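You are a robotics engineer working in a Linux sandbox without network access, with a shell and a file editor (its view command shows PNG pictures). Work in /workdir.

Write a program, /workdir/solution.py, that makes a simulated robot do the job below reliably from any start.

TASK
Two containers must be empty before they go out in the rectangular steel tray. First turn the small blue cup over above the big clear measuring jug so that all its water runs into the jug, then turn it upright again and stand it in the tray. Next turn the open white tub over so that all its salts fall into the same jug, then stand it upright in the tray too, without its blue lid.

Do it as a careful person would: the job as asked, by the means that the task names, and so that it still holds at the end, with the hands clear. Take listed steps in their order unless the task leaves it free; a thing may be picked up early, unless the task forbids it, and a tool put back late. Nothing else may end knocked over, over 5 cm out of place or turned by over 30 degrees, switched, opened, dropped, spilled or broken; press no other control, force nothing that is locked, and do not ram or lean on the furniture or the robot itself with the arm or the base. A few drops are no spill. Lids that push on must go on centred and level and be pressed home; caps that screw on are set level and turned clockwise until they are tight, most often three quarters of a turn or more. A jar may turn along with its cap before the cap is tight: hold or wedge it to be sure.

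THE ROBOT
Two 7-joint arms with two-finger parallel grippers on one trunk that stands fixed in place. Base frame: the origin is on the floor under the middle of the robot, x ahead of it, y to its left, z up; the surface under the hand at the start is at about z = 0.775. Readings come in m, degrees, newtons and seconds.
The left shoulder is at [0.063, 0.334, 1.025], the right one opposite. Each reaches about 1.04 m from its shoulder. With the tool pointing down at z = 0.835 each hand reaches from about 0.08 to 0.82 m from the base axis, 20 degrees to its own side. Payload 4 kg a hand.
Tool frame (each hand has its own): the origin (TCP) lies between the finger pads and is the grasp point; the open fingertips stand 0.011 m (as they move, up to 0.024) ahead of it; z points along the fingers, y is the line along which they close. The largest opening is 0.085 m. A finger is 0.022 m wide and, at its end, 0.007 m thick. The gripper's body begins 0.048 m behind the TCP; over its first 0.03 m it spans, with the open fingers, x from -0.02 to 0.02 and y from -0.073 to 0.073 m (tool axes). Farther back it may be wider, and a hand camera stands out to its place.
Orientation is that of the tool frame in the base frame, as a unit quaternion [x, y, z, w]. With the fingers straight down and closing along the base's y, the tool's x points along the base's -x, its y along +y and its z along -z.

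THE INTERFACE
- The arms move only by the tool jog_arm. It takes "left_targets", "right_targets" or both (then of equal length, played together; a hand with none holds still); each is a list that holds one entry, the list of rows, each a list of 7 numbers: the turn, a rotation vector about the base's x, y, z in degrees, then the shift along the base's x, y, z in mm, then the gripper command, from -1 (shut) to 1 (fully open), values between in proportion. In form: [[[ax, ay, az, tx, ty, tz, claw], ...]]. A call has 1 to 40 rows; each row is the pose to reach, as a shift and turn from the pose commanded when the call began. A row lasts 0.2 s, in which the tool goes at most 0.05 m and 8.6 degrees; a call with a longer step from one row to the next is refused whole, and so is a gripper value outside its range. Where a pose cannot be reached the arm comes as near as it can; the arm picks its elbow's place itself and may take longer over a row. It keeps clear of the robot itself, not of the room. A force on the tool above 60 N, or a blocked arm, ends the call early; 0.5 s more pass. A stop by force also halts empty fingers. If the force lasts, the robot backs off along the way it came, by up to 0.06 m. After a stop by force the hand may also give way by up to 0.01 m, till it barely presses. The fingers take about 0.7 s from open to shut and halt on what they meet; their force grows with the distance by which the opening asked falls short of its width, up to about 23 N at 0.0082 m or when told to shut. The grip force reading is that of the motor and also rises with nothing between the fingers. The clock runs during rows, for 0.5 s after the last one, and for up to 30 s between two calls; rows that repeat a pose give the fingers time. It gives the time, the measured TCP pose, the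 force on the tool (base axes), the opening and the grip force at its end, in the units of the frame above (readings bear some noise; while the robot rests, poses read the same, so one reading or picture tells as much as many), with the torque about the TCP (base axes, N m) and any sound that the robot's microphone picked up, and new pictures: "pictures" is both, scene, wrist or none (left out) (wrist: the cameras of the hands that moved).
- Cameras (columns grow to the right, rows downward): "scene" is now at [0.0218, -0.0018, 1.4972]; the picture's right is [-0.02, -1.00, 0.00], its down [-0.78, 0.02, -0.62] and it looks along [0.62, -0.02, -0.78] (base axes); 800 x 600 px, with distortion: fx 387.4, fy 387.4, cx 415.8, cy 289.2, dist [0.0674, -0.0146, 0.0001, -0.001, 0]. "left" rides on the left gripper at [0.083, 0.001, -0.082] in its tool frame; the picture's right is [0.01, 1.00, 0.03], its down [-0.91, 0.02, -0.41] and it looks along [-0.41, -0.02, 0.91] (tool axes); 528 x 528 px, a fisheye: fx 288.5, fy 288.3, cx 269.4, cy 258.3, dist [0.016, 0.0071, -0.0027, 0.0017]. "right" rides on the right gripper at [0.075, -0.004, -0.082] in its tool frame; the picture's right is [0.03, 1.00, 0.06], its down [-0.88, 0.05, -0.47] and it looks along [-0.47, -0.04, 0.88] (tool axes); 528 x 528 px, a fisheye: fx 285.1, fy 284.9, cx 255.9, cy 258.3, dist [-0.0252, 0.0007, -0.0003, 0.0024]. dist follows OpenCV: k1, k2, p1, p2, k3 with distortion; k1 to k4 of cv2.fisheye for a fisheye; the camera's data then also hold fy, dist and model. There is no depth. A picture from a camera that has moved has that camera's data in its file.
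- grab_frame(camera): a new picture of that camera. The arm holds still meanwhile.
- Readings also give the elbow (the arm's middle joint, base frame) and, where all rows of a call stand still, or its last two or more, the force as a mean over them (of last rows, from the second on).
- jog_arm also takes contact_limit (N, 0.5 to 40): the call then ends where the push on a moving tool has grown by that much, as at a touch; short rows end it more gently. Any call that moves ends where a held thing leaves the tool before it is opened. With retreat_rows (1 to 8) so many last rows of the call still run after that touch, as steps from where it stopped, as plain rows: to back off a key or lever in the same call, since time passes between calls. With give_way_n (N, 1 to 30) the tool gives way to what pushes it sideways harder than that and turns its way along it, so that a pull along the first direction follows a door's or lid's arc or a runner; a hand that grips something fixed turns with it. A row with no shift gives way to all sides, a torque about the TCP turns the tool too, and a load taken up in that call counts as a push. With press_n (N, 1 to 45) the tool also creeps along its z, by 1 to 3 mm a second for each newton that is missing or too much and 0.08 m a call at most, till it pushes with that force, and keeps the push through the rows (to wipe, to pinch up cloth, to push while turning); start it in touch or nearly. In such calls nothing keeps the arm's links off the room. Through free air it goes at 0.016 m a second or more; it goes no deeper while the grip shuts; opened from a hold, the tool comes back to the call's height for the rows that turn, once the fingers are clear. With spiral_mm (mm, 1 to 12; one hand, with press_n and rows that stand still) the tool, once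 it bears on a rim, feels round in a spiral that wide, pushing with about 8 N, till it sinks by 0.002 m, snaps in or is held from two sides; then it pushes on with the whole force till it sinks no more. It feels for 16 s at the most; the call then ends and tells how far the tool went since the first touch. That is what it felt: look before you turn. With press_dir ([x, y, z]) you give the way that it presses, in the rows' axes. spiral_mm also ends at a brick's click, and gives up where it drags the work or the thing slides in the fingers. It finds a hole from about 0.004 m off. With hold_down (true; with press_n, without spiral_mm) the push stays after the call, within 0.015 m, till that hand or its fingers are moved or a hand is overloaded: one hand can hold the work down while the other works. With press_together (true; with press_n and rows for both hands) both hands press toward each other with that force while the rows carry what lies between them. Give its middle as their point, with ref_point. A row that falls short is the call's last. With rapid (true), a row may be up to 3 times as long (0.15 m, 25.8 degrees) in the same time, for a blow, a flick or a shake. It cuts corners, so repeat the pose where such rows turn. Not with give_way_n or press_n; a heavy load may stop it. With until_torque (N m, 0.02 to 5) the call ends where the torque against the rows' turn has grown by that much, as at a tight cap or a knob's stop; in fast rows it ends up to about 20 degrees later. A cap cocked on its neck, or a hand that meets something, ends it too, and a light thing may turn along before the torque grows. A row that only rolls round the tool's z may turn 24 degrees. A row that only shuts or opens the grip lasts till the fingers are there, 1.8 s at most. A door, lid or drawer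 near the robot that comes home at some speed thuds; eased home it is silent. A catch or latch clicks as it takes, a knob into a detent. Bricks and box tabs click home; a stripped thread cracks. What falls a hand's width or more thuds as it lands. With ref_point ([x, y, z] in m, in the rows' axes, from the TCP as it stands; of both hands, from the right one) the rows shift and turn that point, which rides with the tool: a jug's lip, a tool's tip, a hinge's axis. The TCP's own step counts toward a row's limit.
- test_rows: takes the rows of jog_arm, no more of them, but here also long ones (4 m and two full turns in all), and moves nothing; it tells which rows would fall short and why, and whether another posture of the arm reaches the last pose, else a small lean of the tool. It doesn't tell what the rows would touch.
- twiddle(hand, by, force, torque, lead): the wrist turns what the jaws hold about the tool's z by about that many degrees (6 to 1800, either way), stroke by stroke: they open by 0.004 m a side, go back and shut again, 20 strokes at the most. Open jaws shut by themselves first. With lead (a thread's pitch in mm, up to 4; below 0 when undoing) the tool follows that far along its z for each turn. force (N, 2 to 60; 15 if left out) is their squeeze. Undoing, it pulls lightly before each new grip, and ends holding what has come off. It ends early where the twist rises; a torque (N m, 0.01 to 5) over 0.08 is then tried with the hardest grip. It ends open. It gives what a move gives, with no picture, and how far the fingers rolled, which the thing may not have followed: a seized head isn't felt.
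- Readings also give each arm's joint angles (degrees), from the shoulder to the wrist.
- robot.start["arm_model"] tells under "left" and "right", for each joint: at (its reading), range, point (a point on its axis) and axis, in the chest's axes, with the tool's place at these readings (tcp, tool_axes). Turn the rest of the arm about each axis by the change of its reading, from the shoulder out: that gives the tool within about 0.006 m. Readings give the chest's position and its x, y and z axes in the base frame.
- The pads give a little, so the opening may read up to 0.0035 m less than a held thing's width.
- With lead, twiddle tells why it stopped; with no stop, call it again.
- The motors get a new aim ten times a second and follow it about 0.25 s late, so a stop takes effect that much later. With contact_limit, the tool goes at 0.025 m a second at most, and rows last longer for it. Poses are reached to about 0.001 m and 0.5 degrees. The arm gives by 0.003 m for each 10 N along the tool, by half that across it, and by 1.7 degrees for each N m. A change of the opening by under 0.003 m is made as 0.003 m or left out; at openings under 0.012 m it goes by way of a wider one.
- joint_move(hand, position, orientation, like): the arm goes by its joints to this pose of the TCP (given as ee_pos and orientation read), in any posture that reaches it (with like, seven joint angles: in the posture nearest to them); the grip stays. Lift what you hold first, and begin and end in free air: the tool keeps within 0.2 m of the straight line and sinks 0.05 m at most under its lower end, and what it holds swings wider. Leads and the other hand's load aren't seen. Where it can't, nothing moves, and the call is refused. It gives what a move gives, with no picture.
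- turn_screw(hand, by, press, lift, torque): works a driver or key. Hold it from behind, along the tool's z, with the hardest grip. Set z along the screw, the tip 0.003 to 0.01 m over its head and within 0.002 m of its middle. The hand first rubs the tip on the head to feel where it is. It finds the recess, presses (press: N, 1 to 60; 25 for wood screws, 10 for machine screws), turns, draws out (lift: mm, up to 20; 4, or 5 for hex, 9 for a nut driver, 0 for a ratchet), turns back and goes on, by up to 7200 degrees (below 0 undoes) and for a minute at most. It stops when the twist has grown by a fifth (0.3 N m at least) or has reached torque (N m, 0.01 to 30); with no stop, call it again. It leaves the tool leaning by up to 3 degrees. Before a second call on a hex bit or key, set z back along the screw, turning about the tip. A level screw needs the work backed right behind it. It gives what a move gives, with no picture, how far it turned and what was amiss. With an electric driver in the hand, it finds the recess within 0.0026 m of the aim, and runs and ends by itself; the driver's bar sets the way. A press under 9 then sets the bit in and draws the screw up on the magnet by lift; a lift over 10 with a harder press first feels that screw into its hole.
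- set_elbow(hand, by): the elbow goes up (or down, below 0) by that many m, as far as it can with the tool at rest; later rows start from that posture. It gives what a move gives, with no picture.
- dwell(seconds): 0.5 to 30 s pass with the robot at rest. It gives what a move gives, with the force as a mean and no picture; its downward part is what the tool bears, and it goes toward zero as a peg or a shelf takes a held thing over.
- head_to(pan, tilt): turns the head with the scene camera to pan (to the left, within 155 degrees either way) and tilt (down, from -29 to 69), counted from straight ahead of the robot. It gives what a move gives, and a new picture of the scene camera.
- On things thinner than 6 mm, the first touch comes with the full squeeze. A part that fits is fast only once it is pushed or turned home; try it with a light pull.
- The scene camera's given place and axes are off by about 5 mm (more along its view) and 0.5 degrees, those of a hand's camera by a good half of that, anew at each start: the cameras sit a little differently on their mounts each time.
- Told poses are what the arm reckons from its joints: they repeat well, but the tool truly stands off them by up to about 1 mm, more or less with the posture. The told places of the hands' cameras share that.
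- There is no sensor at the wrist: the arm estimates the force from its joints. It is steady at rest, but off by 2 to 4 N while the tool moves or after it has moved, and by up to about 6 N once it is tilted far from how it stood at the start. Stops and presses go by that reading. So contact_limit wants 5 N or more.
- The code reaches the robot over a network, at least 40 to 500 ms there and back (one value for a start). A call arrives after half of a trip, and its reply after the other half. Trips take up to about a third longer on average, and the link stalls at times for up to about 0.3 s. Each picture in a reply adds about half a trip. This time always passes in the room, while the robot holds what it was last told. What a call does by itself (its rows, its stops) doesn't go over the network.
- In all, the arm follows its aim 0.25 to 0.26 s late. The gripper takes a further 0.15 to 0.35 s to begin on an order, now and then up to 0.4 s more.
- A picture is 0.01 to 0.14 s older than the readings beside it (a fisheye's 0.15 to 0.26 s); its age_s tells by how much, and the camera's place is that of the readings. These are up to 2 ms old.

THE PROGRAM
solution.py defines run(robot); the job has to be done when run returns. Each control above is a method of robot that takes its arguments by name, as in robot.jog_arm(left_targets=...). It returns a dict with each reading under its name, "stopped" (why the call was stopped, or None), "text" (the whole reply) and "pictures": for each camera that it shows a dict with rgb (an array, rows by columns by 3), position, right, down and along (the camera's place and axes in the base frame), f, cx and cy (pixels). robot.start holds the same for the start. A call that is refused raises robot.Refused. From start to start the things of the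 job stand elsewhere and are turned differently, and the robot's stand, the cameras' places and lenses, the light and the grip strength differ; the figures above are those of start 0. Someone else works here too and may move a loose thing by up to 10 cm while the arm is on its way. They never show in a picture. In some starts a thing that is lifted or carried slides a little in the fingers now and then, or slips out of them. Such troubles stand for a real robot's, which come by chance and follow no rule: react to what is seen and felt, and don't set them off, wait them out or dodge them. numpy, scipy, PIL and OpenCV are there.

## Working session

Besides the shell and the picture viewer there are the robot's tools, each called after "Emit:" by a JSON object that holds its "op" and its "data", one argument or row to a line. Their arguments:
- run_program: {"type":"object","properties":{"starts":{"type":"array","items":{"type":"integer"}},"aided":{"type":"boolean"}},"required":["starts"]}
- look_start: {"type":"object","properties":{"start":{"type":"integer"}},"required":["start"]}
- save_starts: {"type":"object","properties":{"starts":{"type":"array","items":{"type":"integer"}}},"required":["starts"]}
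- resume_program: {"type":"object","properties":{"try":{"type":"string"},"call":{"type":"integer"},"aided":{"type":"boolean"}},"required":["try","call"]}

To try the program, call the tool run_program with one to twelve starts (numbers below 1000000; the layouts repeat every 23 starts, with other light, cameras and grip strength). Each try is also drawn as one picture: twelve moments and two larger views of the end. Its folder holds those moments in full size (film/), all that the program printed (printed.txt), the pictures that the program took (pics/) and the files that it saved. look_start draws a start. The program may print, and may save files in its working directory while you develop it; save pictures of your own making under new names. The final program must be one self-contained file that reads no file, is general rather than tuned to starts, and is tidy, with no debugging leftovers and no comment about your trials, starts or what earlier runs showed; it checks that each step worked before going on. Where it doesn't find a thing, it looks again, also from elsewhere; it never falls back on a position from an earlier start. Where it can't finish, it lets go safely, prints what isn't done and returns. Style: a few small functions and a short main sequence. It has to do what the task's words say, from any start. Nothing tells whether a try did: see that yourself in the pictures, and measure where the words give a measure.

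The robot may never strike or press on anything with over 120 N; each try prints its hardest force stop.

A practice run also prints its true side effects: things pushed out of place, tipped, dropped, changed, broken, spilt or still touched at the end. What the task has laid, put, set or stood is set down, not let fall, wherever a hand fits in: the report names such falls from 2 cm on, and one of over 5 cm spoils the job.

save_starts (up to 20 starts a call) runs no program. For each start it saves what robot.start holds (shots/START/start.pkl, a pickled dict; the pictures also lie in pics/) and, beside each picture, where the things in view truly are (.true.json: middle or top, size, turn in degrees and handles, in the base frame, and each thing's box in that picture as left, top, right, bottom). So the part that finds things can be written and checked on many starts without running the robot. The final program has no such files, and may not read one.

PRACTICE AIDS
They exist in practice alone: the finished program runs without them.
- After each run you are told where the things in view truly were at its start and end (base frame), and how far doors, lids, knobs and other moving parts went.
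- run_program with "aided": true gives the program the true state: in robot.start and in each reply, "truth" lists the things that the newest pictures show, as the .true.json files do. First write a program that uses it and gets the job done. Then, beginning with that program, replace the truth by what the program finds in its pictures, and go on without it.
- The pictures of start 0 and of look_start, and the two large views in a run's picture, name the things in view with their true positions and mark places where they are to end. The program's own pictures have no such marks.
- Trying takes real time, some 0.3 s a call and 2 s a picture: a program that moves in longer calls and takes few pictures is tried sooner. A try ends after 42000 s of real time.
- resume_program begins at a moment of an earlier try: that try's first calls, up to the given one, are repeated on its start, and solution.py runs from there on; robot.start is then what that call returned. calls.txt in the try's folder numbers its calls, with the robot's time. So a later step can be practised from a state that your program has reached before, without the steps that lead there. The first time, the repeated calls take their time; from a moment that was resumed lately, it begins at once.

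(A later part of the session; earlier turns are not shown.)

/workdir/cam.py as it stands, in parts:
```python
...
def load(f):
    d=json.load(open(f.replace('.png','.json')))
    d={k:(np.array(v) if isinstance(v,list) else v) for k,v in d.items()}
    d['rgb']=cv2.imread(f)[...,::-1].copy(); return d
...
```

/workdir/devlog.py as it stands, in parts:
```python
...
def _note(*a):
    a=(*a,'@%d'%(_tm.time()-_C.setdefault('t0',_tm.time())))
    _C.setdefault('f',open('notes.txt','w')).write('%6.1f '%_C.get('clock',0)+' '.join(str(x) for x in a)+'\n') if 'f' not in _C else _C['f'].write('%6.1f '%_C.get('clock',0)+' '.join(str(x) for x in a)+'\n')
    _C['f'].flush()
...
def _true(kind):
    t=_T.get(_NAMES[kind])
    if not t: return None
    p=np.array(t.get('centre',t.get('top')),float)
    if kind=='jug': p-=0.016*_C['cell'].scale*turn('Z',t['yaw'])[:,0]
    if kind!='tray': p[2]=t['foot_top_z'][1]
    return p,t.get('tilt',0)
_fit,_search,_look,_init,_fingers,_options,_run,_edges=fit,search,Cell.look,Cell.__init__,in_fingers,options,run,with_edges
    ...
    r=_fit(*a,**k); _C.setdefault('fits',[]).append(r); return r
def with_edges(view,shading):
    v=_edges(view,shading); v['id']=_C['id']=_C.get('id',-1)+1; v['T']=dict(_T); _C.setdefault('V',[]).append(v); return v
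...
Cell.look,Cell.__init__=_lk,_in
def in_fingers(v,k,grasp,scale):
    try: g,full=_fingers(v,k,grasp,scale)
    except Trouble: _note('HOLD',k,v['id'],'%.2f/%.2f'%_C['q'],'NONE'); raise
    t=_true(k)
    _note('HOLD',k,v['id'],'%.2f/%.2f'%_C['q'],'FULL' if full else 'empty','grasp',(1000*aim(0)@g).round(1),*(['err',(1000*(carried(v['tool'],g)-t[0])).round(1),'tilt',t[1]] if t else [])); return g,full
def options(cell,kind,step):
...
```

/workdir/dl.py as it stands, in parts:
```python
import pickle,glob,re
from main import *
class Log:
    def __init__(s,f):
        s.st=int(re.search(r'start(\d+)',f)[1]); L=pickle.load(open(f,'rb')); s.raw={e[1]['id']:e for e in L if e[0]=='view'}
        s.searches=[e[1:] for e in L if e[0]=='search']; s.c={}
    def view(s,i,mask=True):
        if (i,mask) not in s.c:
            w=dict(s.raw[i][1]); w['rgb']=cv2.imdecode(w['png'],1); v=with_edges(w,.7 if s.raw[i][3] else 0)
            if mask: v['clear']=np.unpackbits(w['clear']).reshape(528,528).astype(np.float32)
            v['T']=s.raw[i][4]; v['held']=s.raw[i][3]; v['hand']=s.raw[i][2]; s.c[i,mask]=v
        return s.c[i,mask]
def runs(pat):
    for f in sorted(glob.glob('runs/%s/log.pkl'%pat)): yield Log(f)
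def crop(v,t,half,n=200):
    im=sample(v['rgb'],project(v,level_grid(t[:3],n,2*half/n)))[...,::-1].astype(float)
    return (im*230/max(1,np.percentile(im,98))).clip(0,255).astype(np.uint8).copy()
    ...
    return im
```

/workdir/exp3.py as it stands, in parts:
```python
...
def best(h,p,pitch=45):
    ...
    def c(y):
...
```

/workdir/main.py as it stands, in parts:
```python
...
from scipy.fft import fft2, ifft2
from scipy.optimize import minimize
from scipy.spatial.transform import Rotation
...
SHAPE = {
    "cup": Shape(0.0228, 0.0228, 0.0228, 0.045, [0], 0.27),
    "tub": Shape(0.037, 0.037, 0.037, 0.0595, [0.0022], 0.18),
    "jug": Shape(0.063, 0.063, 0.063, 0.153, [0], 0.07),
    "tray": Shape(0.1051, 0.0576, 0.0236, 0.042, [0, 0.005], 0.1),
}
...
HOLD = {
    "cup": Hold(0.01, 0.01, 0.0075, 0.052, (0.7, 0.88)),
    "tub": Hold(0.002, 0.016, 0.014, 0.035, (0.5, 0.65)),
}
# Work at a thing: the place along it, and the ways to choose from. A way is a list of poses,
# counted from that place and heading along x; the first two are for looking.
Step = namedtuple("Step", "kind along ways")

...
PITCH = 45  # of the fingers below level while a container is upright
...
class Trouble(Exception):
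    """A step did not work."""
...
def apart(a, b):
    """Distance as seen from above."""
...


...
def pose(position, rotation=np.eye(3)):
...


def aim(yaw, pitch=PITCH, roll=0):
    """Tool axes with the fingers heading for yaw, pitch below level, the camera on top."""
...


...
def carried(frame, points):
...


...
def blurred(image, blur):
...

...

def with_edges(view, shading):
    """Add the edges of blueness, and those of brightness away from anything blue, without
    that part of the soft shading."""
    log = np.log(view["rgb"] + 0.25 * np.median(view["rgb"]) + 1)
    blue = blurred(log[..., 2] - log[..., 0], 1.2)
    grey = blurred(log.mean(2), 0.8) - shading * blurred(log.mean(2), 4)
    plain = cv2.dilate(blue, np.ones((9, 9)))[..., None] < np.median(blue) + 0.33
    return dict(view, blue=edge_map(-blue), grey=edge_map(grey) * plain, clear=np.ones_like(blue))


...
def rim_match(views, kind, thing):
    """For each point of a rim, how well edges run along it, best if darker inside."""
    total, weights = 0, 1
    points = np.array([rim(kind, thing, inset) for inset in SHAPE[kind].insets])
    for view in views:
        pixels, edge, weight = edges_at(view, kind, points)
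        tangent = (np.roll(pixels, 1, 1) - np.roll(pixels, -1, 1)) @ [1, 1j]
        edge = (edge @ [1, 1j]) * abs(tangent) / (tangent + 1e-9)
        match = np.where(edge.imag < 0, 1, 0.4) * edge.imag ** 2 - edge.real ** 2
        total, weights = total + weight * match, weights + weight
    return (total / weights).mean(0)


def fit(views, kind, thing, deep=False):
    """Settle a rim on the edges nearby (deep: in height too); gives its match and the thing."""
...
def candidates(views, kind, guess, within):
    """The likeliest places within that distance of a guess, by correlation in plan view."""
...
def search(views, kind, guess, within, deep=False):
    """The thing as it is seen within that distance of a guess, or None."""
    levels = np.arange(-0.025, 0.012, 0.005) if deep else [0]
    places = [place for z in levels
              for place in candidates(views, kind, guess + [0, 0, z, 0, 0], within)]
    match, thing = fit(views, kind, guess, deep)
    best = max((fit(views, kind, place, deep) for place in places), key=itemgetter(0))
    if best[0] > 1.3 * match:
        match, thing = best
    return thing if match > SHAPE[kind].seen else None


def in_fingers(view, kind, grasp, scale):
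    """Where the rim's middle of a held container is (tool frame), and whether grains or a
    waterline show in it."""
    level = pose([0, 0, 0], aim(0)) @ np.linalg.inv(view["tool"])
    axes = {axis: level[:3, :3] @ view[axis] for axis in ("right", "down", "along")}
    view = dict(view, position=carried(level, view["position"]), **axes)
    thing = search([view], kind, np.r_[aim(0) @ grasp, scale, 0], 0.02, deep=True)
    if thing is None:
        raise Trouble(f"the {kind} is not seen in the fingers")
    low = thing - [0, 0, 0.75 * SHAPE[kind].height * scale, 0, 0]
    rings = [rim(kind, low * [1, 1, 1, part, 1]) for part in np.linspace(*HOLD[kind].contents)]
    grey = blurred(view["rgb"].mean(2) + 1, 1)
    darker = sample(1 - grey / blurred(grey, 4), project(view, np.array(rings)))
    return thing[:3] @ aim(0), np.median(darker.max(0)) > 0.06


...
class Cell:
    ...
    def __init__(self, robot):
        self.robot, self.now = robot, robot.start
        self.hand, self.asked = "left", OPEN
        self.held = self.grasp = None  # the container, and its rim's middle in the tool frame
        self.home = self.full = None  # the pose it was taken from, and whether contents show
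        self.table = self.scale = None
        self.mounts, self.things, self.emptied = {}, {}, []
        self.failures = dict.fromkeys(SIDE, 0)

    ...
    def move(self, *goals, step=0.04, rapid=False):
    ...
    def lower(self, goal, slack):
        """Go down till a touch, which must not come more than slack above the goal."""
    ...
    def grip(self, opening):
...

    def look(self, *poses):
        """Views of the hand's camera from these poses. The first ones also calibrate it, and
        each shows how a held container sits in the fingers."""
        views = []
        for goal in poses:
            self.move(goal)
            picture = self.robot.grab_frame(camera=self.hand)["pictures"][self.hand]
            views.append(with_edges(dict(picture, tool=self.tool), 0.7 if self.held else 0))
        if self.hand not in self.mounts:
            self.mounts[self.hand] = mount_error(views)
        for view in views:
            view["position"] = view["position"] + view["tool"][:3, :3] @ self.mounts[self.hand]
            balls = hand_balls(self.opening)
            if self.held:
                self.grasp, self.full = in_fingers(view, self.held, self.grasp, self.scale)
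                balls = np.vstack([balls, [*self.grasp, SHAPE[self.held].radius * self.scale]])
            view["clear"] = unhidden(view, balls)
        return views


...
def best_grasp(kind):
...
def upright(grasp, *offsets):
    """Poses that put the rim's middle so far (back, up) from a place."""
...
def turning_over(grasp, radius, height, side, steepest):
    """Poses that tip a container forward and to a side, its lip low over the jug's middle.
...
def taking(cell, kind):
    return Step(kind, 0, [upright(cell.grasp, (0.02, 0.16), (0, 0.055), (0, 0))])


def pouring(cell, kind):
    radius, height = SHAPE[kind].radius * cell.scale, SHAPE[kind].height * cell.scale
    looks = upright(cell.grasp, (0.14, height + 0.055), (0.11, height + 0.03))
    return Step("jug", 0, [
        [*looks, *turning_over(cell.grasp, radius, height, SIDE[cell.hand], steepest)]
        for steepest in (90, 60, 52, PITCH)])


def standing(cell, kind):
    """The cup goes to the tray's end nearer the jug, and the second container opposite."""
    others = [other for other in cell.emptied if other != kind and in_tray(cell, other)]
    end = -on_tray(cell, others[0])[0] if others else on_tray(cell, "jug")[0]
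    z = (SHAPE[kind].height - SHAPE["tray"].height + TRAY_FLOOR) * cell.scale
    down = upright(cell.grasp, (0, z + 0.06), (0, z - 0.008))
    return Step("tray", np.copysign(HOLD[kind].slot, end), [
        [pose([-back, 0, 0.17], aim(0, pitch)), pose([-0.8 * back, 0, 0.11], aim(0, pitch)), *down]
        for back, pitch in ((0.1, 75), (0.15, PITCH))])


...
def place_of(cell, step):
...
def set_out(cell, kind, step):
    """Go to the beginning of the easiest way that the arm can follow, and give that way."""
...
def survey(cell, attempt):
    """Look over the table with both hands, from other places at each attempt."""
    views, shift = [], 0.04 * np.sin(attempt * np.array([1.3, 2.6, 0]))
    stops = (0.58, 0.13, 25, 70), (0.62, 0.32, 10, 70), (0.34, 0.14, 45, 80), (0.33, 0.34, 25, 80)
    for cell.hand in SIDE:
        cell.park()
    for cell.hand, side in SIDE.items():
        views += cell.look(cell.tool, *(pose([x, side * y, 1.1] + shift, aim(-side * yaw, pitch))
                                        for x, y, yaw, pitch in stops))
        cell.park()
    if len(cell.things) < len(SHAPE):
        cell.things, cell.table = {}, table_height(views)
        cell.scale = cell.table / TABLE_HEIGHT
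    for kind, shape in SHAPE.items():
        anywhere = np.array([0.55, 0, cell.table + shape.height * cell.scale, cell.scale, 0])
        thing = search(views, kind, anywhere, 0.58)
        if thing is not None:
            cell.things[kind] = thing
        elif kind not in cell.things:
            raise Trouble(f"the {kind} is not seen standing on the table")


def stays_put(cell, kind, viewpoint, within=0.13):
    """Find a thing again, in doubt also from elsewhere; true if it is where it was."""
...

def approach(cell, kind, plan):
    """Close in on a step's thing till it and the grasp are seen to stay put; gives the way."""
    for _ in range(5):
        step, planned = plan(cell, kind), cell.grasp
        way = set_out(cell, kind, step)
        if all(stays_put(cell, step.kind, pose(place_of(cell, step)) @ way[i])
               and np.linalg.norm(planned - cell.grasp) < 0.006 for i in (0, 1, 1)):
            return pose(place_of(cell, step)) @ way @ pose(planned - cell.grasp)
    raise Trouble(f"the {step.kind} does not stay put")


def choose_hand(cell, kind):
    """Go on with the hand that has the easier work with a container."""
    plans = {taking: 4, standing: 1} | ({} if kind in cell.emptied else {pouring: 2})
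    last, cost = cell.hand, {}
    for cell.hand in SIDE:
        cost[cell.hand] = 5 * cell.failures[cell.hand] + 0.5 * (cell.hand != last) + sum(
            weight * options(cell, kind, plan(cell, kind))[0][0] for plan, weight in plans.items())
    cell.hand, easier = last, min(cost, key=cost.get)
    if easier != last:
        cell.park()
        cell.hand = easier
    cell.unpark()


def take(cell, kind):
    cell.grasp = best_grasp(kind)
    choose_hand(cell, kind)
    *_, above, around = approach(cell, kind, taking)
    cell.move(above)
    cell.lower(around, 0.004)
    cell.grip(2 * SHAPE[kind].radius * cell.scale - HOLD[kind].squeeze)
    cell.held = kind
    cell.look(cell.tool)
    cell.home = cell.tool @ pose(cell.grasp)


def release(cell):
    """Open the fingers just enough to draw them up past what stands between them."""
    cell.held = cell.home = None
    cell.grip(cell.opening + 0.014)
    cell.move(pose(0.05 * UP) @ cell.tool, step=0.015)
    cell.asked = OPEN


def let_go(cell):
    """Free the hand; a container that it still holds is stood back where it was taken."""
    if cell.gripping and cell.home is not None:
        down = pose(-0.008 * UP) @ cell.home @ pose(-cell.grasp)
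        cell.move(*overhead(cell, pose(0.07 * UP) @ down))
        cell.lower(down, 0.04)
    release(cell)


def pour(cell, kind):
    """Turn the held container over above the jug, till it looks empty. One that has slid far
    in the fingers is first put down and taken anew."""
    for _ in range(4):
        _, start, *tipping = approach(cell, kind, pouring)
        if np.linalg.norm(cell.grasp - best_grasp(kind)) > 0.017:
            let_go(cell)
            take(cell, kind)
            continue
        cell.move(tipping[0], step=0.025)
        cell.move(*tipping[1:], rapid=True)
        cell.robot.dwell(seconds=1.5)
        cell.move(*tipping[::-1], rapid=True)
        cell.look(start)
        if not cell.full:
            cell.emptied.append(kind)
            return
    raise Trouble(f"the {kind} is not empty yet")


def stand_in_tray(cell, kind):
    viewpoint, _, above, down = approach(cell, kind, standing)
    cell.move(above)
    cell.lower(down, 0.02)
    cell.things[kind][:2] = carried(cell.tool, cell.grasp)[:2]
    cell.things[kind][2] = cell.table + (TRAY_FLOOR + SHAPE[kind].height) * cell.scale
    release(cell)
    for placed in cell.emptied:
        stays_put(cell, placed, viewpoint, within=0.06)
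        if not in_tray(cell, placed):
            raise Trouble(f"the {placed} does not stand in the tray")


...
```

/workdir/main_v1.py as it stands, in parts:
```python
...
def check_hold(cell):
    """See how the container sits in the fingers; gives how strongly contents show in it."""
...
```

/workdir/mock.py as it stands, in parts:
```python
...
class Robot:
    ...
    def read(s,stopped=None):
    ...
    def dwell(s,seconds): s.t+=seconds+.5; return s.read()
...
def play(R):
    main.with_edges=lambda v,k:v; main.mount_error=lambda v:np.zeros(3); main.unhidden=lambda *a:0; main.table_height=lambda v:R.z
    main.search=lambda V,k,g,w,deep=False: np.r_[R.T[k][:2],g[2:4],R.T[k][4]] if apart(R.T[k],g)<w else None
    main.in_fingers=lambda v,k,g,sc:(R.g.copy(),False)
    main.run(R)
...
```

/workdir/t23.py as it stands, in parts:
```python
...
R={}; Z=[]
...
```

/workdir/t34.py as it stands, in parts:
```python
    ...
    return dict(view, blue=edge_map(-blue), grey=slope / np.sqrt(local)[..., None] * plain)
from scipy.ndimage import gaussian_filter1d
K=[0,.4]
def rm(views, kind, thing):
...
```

```bash
cd /workdir && export OMP_NUM_THREADS=1; python - <<'E'
s=open('main.py').read()
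def rep(a,b,n=1):
    global s
    assert s.count(a)==n,(a,s.count(a)); s=s.replace(a,b)
rep('''from scipy.optimize import''','''from scipy.ndimage import gaussian_filter1d
from scipy.optimize import''')
rep('''0.153, [0], 0.07)''','''0.153, [0], 0.06)''')
rep('''def with_edges(view, shading):
    """Add the edges of blueness, and those of brightness away from anything blue, without
    that part of the soft shading."""
    log = np.log(view["rgb"] + 0.25 * np.median(view["rgb"]) + 1)
    blue = blurred(log[..., 2] - log[..., 0], 1.2)
    grey = blurred(log.mean(2), 0.8) - shading * blurred(log.mean(2), 4)
''','''def with_edges(view):
    """Add the edges of blueness and, away from anything blue, those of a warm brightness
    without its soft shading."""
    log = np.log(view["rgb"] + 0.25 * np.median(view["rgb"]) + 1)
    blue, warm = blurred(log @ [-1, 0, 1], 1.2), log @ [4, 1, -2]
    grey = blurred(warm, 0.8) - 0.7 * blurred(warm, 4)
''')
rep('''        edge = (edge @ [1, 1j]) * abs(tangent) / (tangent + 1e-9)
        match = np.where(edge.imag < 0, 1, 0.4)''','''        edge = gaussian_filter1d(edge @ [1, 1j] * abs(tangent) / (tangent + 1e-9), 5, mode="wrap")
        match = np.where(edge.imag < 0, 1, 0.6)''')
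rep('''    """The thing as it is seen within that distance of a guess, or None."""''','''    """The thing as it is seen within that distance of a guess, or None. It takes less
    evidence to confirm the guess than to leave it."""''')
rep('''    best = max((fit(views, kind, place, deep) for place in places), key=itemgetter(0))
    if best[0] > 1.3 * match:
        match, thing = best
    return thing if match > SHAPE[kind].seen else None
''','''    best, other = max((fit(views, kind, place, deep) for place in places), key=itemgetter(0))
    if best > 1.3 * match:
        return other if best > SHAPE[kind].seen else None
    return thing if match > SHAPE[kind].seen / 2 else None
''')
rep('''with_edges(dict(picture, tool=self.tool), 0.7 if self.held else 0)''','''with_edges(dict(picture, tool=self.tool))''')
open('main.py','w').write(s)
d=open('dl.py').read().replace("with_edges(w,.7 if s.raw[i][3] else 0)","with_edges(w)"); open('dl.py','w').write(d)
d=open('devlog.py').read().replace("view,shading","view"); open('devlog.py','w').write(d)
d=open('mock.py').read().replace("lambda v,k:v;","lambda v:v;"); open('mock.py','w').write(d)
E
cat > t37.py <<'E'
# hold replay on 014, and first/second look errors
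import sys,main
from dl import *
N={'cup':'blue dosing cup','tub':'salts tub'}
_f=main.fit; Q=[]
def f(*a): r=_f(*a); Q.append(r); return r
main.fit=f
for L in runs(sys.argv[1]):
    out=[];E={'cup':[],'tub':[]}; sc=L.searches[0][2][3]; multi={i for S in L.searches if len(S[0])==3 for i in (S[0][0]-1,*S[0][:2])}
    for i in sorted(L.raw):
        k=L.raw[i][3]
        if not k: continue
        if L.raw[i-1][3]!=k: g=best_grasp(k); out.append(' '+k[0]+':')
        v=L.view(i,False); Q.clear()
        try: g,full=in_fingers(v,k,g,sc)
        except Trouble: out.append('N'); continue
        out.append('F' if full else 'e'); T=v['T'][N[k]]
        if i not in multi: E[k].append((max(q[0] for q in Q),1000*(carried(v['tool'],g)[2]-T['centre'][2]-T['size'][2]/2*cosdg(T['tilt']))))
    print(L.st,''.join(out),*['%s q%.2f z%.0f..%.0f'%(k,*np.min(e,0),np.max(e,0)[1]) for k,e in E.items() if e],flush=True)
E
cat > t38.py <<'E'
from dl import *
C=pickle.load(open('all.pkl','rb')); R={}; last=None
for name,k,typ,V,t,g,w in C:
    if typ!='near' or k not in('jug','tray'): continue
    a,b=name.split(':'); second=last==(a,int(b)-1,k); last=(a,int(b),k)
    V=[dict(with_edges(v),clear=v['clear'].astype(np.float32)) for v in V]
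    q,b=fit(V,k,t); F=[fit(V,k,p) for p in candidates(V,k,g,w)]; r=search(V,k,g,w)
    R.setdefault((k,second,name[:2]),[]).append((q,q/max([f[0] for f in F if apart(f[1],t)>.015],default=1e-3),99 if r is None else 1000*apart(r,t)))
for k,A in sorted(R.items()): A=np.array(A); print(k,len(A),np.percentile(A[:,0],[0,10,50]).round(3),np.percentile(A[:,1],[0,10,50]).round(2),np.percentile(A[:,2],[50,90,100]).round(1))
E
(python t37.py '014_*' > a.txt 2>&1 & python t38.py > b.txt 2>&1; wait; cat a.txt b.txt); cat t23.py | head -30
```

```text
71  c:FFeFeeee c:eeee t:FFFFeeee cup q0.63 z-1..0 tub q0.40 z2..3
73  c:FFFFeeFF t:FFFFeeee cup q0.71 z0..1 tub q0.40 z0..1
78  c:FFFFeeee t:FFFFeeee cup q0.47 z-4..-2 tub q0.33 z-2..1
81  c:FFeFeeee t:FFFFeeee cup q0.69 z-3..-2 tub q0.36 z-2..2
82  c:FFFFeeee t:FFFFFFFFeeFNNNN cup q0.69 z-2..-1 tub q0.20 z0..3
83  c:FFFFeeee t:FFFFeeee cup q0.70 z-3..-2 tub q0.34 z-1..1
84  c:FFFFeFFF t:FFFFFFF t:FFFFFFFFFFFFFFFFFFFFFFFFNNNNNNNNNNFNNFNN t:e t:eeeeeeee cup q0.66 z-3..-2 tub q0.14 z-3..4
85  c:FFFFeeeeeeFF t:FFFFFFFFFFFFFFFF t:FFFFFFFFFFFFeeeee cup q0.65 z-2..-1 tub q0.38 z-1..0
86  c:FFeFFFFFeeeee t:FFFFFFFFFFFFeeee cup q0.62 z-1..1 tub q0.35 z0..3
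87  c:FFFFeeee t:FFFFFFFFFFFFFFFFFFFFFFFFFFFFFFFFF cup q0.79 z-2..-1 tub q0.21 z-5..2
88  c:FFFFeeee t:FFFFeeeeeeeee cup q0.63 z-2..-1 tub q0.40 z-0..1
89  c:FFFFeeFF t:FFFFFeeee cup q0.59 z-3..-2 tub q0.28 z-2..4
('jug', False, '11') 17 [0.08  0.089 0.169] [2.68 2.91 4.88] [2.  4.4 5.3]
('jug', False, '14') 26 [0.04  0.05  0.101] [1.42 1.6  4.06] [2.9 5.1 5.6]
('jug', True, '11') 17 [0.061 0.094 0.15 ] [2.6  3.34 5.9 ] [1.7 4.  5.7]
('jug', True, '14') 22 [0.046 0.057 0.101] [1.58 2.85 4.59] [2.8 4.5 5.6]
('tray', False, '11') 14 [0.076 0.112 0.177] [1.43 1.57 2.12] [1.9 3.3 3.8]
('tray', False, '14') 25 [0.05  0.081 0.152] [1.08 1.5  2.19] [2.9 5.  6.5]
('tray', True, '11') 14 [0.062 0.11  0.163] [1.08 1.2  2.24] [2.4 3.5 4.7]
('tray', True, '14') 21 [0.067 0.098 0.159] [1.35 1.39 2.18] [2.8 4.6 7. ]
import sys,main,cv2
cv2.setNumThreads(1)
from t17 import *
F=[]; _f=main.fit
def f2(*a,**k):
    r=_f(*a,**k); F.append(r); return r
main.fit=f2
bp=float(sys.argv[1]); _e=main.edge_map
if bp: main.edge_map=lambda im:_e(im-bp*blurred(im,4))
def marg(V,k,g,w,t):
    F.clear(); search(V,k,g,w)
    good=[f for f in F if apart(f[1],t)<.012]; bad=max([f[0] for f in F if apart(f[1],t)>=.012],default=0)
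    q,x=max(good,key=itemgetter(0),default=(0,t+.012)); return q,bad,1000*apart(x,t)
R={}; Z=[]
for st,V,T,z0,s in cases():
    if len(V)<10 or len(Z)>=25 and 0: continue
    z=table_height(V); sg=z/TABLE_HEIGHT; Z.append(1000*(z-z0))
    for k in T: R.setdefault('survey '+k,[]).append((st,*marg(V,k,np.array([.55,0,z+SHAPE[k].height*sg,sg,0]),.58,T[k])))
for L in dl.runs('011_*'):
    for ids,k,g,w,deep,b,q,t in L.searches:
        if len(ids)==1 and not deep: R.setdefault('near %s %s'%(k,L.raw[ids[0]][3]),[]).append((L.st,*marg([L.view(ids[0])],k,g,w,t[0])))
print('bp',bp,len(Z),'table',np.mean(Z).round(1),np.std(Z).round(1),min(Z).round(1),max(Z).round(1))
for k,r in R.items():
    r=np.array(r); ra=r[:,1]/(r[:,2]+1e-3); o=np.argsort(ra)[:4]
    print(k,'q',np.sort(r[:,1])[:3].round(2),np.median(r[:,1]).round(2),'bad',r[:,2].max().round(2),'ratio',ra[o].round(2),r[o,0].astype(int),'err',r[:,3].mean().round(1),r[:,3].max().round(1))
```

```bash
cd /workdir; export OMP_NUM_THREADS=1; python - <<'E'
s=open('main.py').read()
def rep(a,b,n=1):
    global s
    assert s.count(a)==n,(a,s.count(a)); s=s.replace(a,b)
rep('0.035, (0.5, 0.65))','0.035, (0.2, 0.38))')
rep('''# Work at a thing: the place along it, and the ways to choose from. A way is a list of poses,
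# counted from that place and heading along x; the first two are for looking.
Step = namedtuple("Step", "kind along ways")''','''# Work at a thing: the place along it, and the ways to choose from. A way is a list of poses,
# counted from that place and heading along x; the first so many are for looking.
Step = namedtuple("Step", "kind along looks ways")''')
rep('''    """Where the rim's middle of a held container is (tool frame), and whether grains or a
    waterline show in it."""''','''    """Where the rim's middle of a held container is (tool frame; None if it isn't seen
    upright), and whether it looks empty, without grains or a waterline."""''')
rep('''        raise Trouble(f"the {kind} is not seen in the fingers")
''','''        return None, False
''')
rep("np.median(darker.max(0)) > 0.06","np.median(darker.max(0)) < 0.06")
rep('''        self.home = self.full = None  # the pose it was taken from, and whether contents show
''','''        self.home = self.seat = None  # the tool's pose and the grasp when it was taken
        self.loose = self.empty = False  # what the last look at it showed
''')
rep('''                self.grasp, self.full = in_fingers(view, self.held, self.grasp, self.scale)
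''','''                self.check_hold(view)
''')
rep('''    def look(self, *poses):''','''    def check_hold(self, view):
        seen, self.empty = in_fingers(view, self.held, self.grasp, self.scale)
        self.loose = seen is None or np.linalg.norm(seen - self.seat) > 0.012
        if seen is not None:
            self.grasp = seen

    def look(self, *poses):''')
rep('''    return Step(kind, 0, [upright(cell.grasp, (0.02, 0.16), (0, 0.055), (0, 0))])''','''    return Step(kind, 0, 3, [upright(cell.grasp, (0, 0.21), (0, 0.055), (0, 0.055), (0, 0))])''')
rep('''    looks = upright(cell.grasp, (0.14, height + 0.055), (0.11, height + 0.03))
    return Step("jug", 0, [
        [*looks, *turning_over(''','''    look = upright(cell.grasp, (0.12, height + 0.04))
    return Step("jug", 0, 1, [
        [*look, *turning_over(''')
rep('''    down = upright(cell.grasp, (0, z + 0.06), (0, z - 0.008))
    return Step("tray", np.copysign(HOLD[kind].slot, end), [
        [pose([-back, 0, 0.17], aim(0, pitch)), pose([-0.8 * back, 0, 0.11], aim(0, pitch)), *down]
        for back, pitch in ((0.1, 75), (0.15, PITCH))])''','''    down = upright(cell.grasp, (0, z + 0.06), (0, z - 0.008))
    looks = pose([-0.095, 0, 0.15], aim(0, 75)), pose([-0.14, 0, 0.15], aim(0))
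    return Step("tray", np.copysign(HOLD[kind].slot, end), 1, [[look, *down] for look in looks])''')
rep('''        anywhere = np.array([0.55, 0, cell.table + shape.height * cell.scale, cell.scale, 0])
        thing = search(views, kind, anywhere, 0.58)
        if thing is not None:
            cell.things[kind] = thing
        elif kind not in cell.things:
            raise Trouble(f"the {kind} is not seen standing on the table")
''','''        thing = search(views, kind, cell.things[kind], 0.13) if kind in cell.things else None
        if thing is None:
            middle = np.array([0.55, 0, cell.table + shape.height * cell.scale, cell.scale, 0])
            thing = search(views, kind, middle, 0.58)
        if thing is None:
            raise Trouble(f"the {kind} is not seen standing on the table")
        cell.things[kind] = thing
''')
a=s.index("def approach("); b=s.index("def choose_hand")
s=s[:a]+'''def approach(cell, kind, plan):
    """Close in on a step's thing till it and the grasp are seen to stay put; gives the way.
    A container that has slid far in the fingers is first put down and taken anew."""
    for _ in range(6):
        if cell.loose:
            let_go(cell)
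            take(cell, kind)
        step, planned = plan(cell, kind), cell.grasp
        way = set_out(cell, kind, step)
        viewpoints = pose(place_of(cell, step)) @ way[:step.looks]
        if all(stays_put(cell, step.kind, view) for view in viewpoints) and not cell.loose:
            return pose(place_of(cell, step)) @ way @ pose(planned - cell.grasp)
    raise Trouble(f"the {step.kind} or the grasp does not stay put")


'''+s[b:]
rep('''    cell.held = kind
    cell.look(cell.tool)
    cell.home = cell.tool @ pose(cell.grasp)
''','''    cell.held, cell.seat = kind, cell.grasp
    cell.look(cell.tool)
    if cell.loose:
        raise Trouble(f"the {kind} does not sit well in the fingers")
    cell.home, cell.seat = cell.tool, cell.grasp
''')
rep('''    cell.held = cell.home = None
    cell.grip(cell.opening + 0.014)
''','''    width = 2 * SHAPE[cell.held].radius * cell.scale if cell.held else cell.opening
    cell.held, cell.home, cell.loose = None, None, False
    cell.grip(width + 0.005)
''')
rep("cell.home @ pose(-cell.grasp)","cell.home @ pose(cell.seat - cell.grasp)")
a=s.index("def pour("); b=s.index("def stand_in_tray")
s=s[:a]+'''def pour(cell, kind):
    """Turn the held container over above the jug and upright again, till it looks empty."""
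    for _ in range(3):
        viewpoint, *tipping = approach(cell, kind, pouring)
        cell.move(tipping[0], step=0.025)
        cell.move(*tipping[1:], rapid=True)
        cell.robot.dwell(seconds=1.5)
        cell.move(*tipping[::-2], rapid=True)
        cell.look(viewpoint)
        if cell.empty:
            cell.emptied.append(kind)
            return
    raise Trouble(f"the {kind} is not empty yet")


'''+s[b:]
rep("viewpoint, _, above, down = ","viewpoint, above, down = ")
rep("cell.lower(down, 0.02)","cell.lower(down, 0.024)")
open('main.py','w').write(s)
d=open('devlog.py').read()
a=d.index("def in_fingers("); b=d.index("    t=_true(k)\n")
d=d[:a]+'''def in_fingers(v,k,grasp,scale):
    g,empty=_fingers(v,k,grasp,scale); full=not empty
    if g is None: _note('HOLD',k,v['id'],'%.2f/%.2f'%_C['q'],'NONE'); return g,empty
'''+d[b:].replace("return g,full","return g,empty")
open('devlog.py','w').write(d)
d=open('mock.py').read().replace("(R.g.copy(),False)","(R.g.copy(),True)"); open('mock.py','w').write(d)
d=open('t37.py').read().replace('''        try: g,full=in_fingers(v,k,g,sc)
        except Trouble: out.append('N'); continue
''','''        g2,e=in_fingers(v,k,g,sc); full=not e
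        if g2 is None: out.append('N'); continue
        g=g2
'''); open('t37.py','w').write(d)
E
(python t37.py '014_start8[2-9]' > a.txt 2>&1 & python t23.py 0 > b.txt 2>&1; wait; cat a.txt b.txt)
```

```text
82  c:FFFFeeee t:FFFFFFFFeeeNNNN cup q0.69 z-2..-1 tub q0.20 z0..3
83  c:FFFFeeee t:FFFFeeee cup q0.70 z-3..-2 tub q0.34 z-1..1
84  c:FFFFeFFF t:FFFFFFF t:FFFFFFFFeeeeeeeeeeeeeeFeNNNNNNNNNNFNNeNN t:e t:eeeeeeee cup q0.66 z-3..-2 tub q0.14 z-3..4
85  c:FFFFeeeeeeFF t:FFFFFFFFFFFFFFFF t:FFFFFFFFFFFFeeeee cup q0.65 z-2..-1 tub q0.38 z-1..0
86  c:FFeFFFFFeeeee t:FFFFFFFFFFFFeeee cup q0.62 z-1..1 tub q0.35 z0..3
87  c:FFFFeeee t:FFFFFFFFFFFFFFFFFFFFFFFFFFFFFFFFF cup q0.79 z-2..-1 tub q0.21 z-5..2
88  c:FFFFeeee t:FFFFeeeeeeeee cup q0.63 z-2..-1 tub q0.40 z-0..1
89  c:FFFFeeFF t:FFFFFeeee cup q0.59 z-3..-2 tub q0.28 z-2..4
Traceback (most recent call last):
  File "/workdir/t23.py", line 15, in <module>
    for st,V,T,z0,s in cases():
                       ~~~~~^^
  File "/workdir/t17.py", line 10, in cases
    A,m=views_of(log); yield st,[v for v in A if v['tag'] in('park','near')],T,z0,s
        ~~~~~~~~^^^^^
  File "/workdir/prep.py", line 8, in views_of
    return [with_edges(v,hand_balls(.085)) for v in V if not tags or v['tag'] in tags],mount
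            ~~~~~~~~~~^^^^^^^^^^^^^^^^^^^^
TypeError: with_edges() takes 1 positional argument but 2 were given
```

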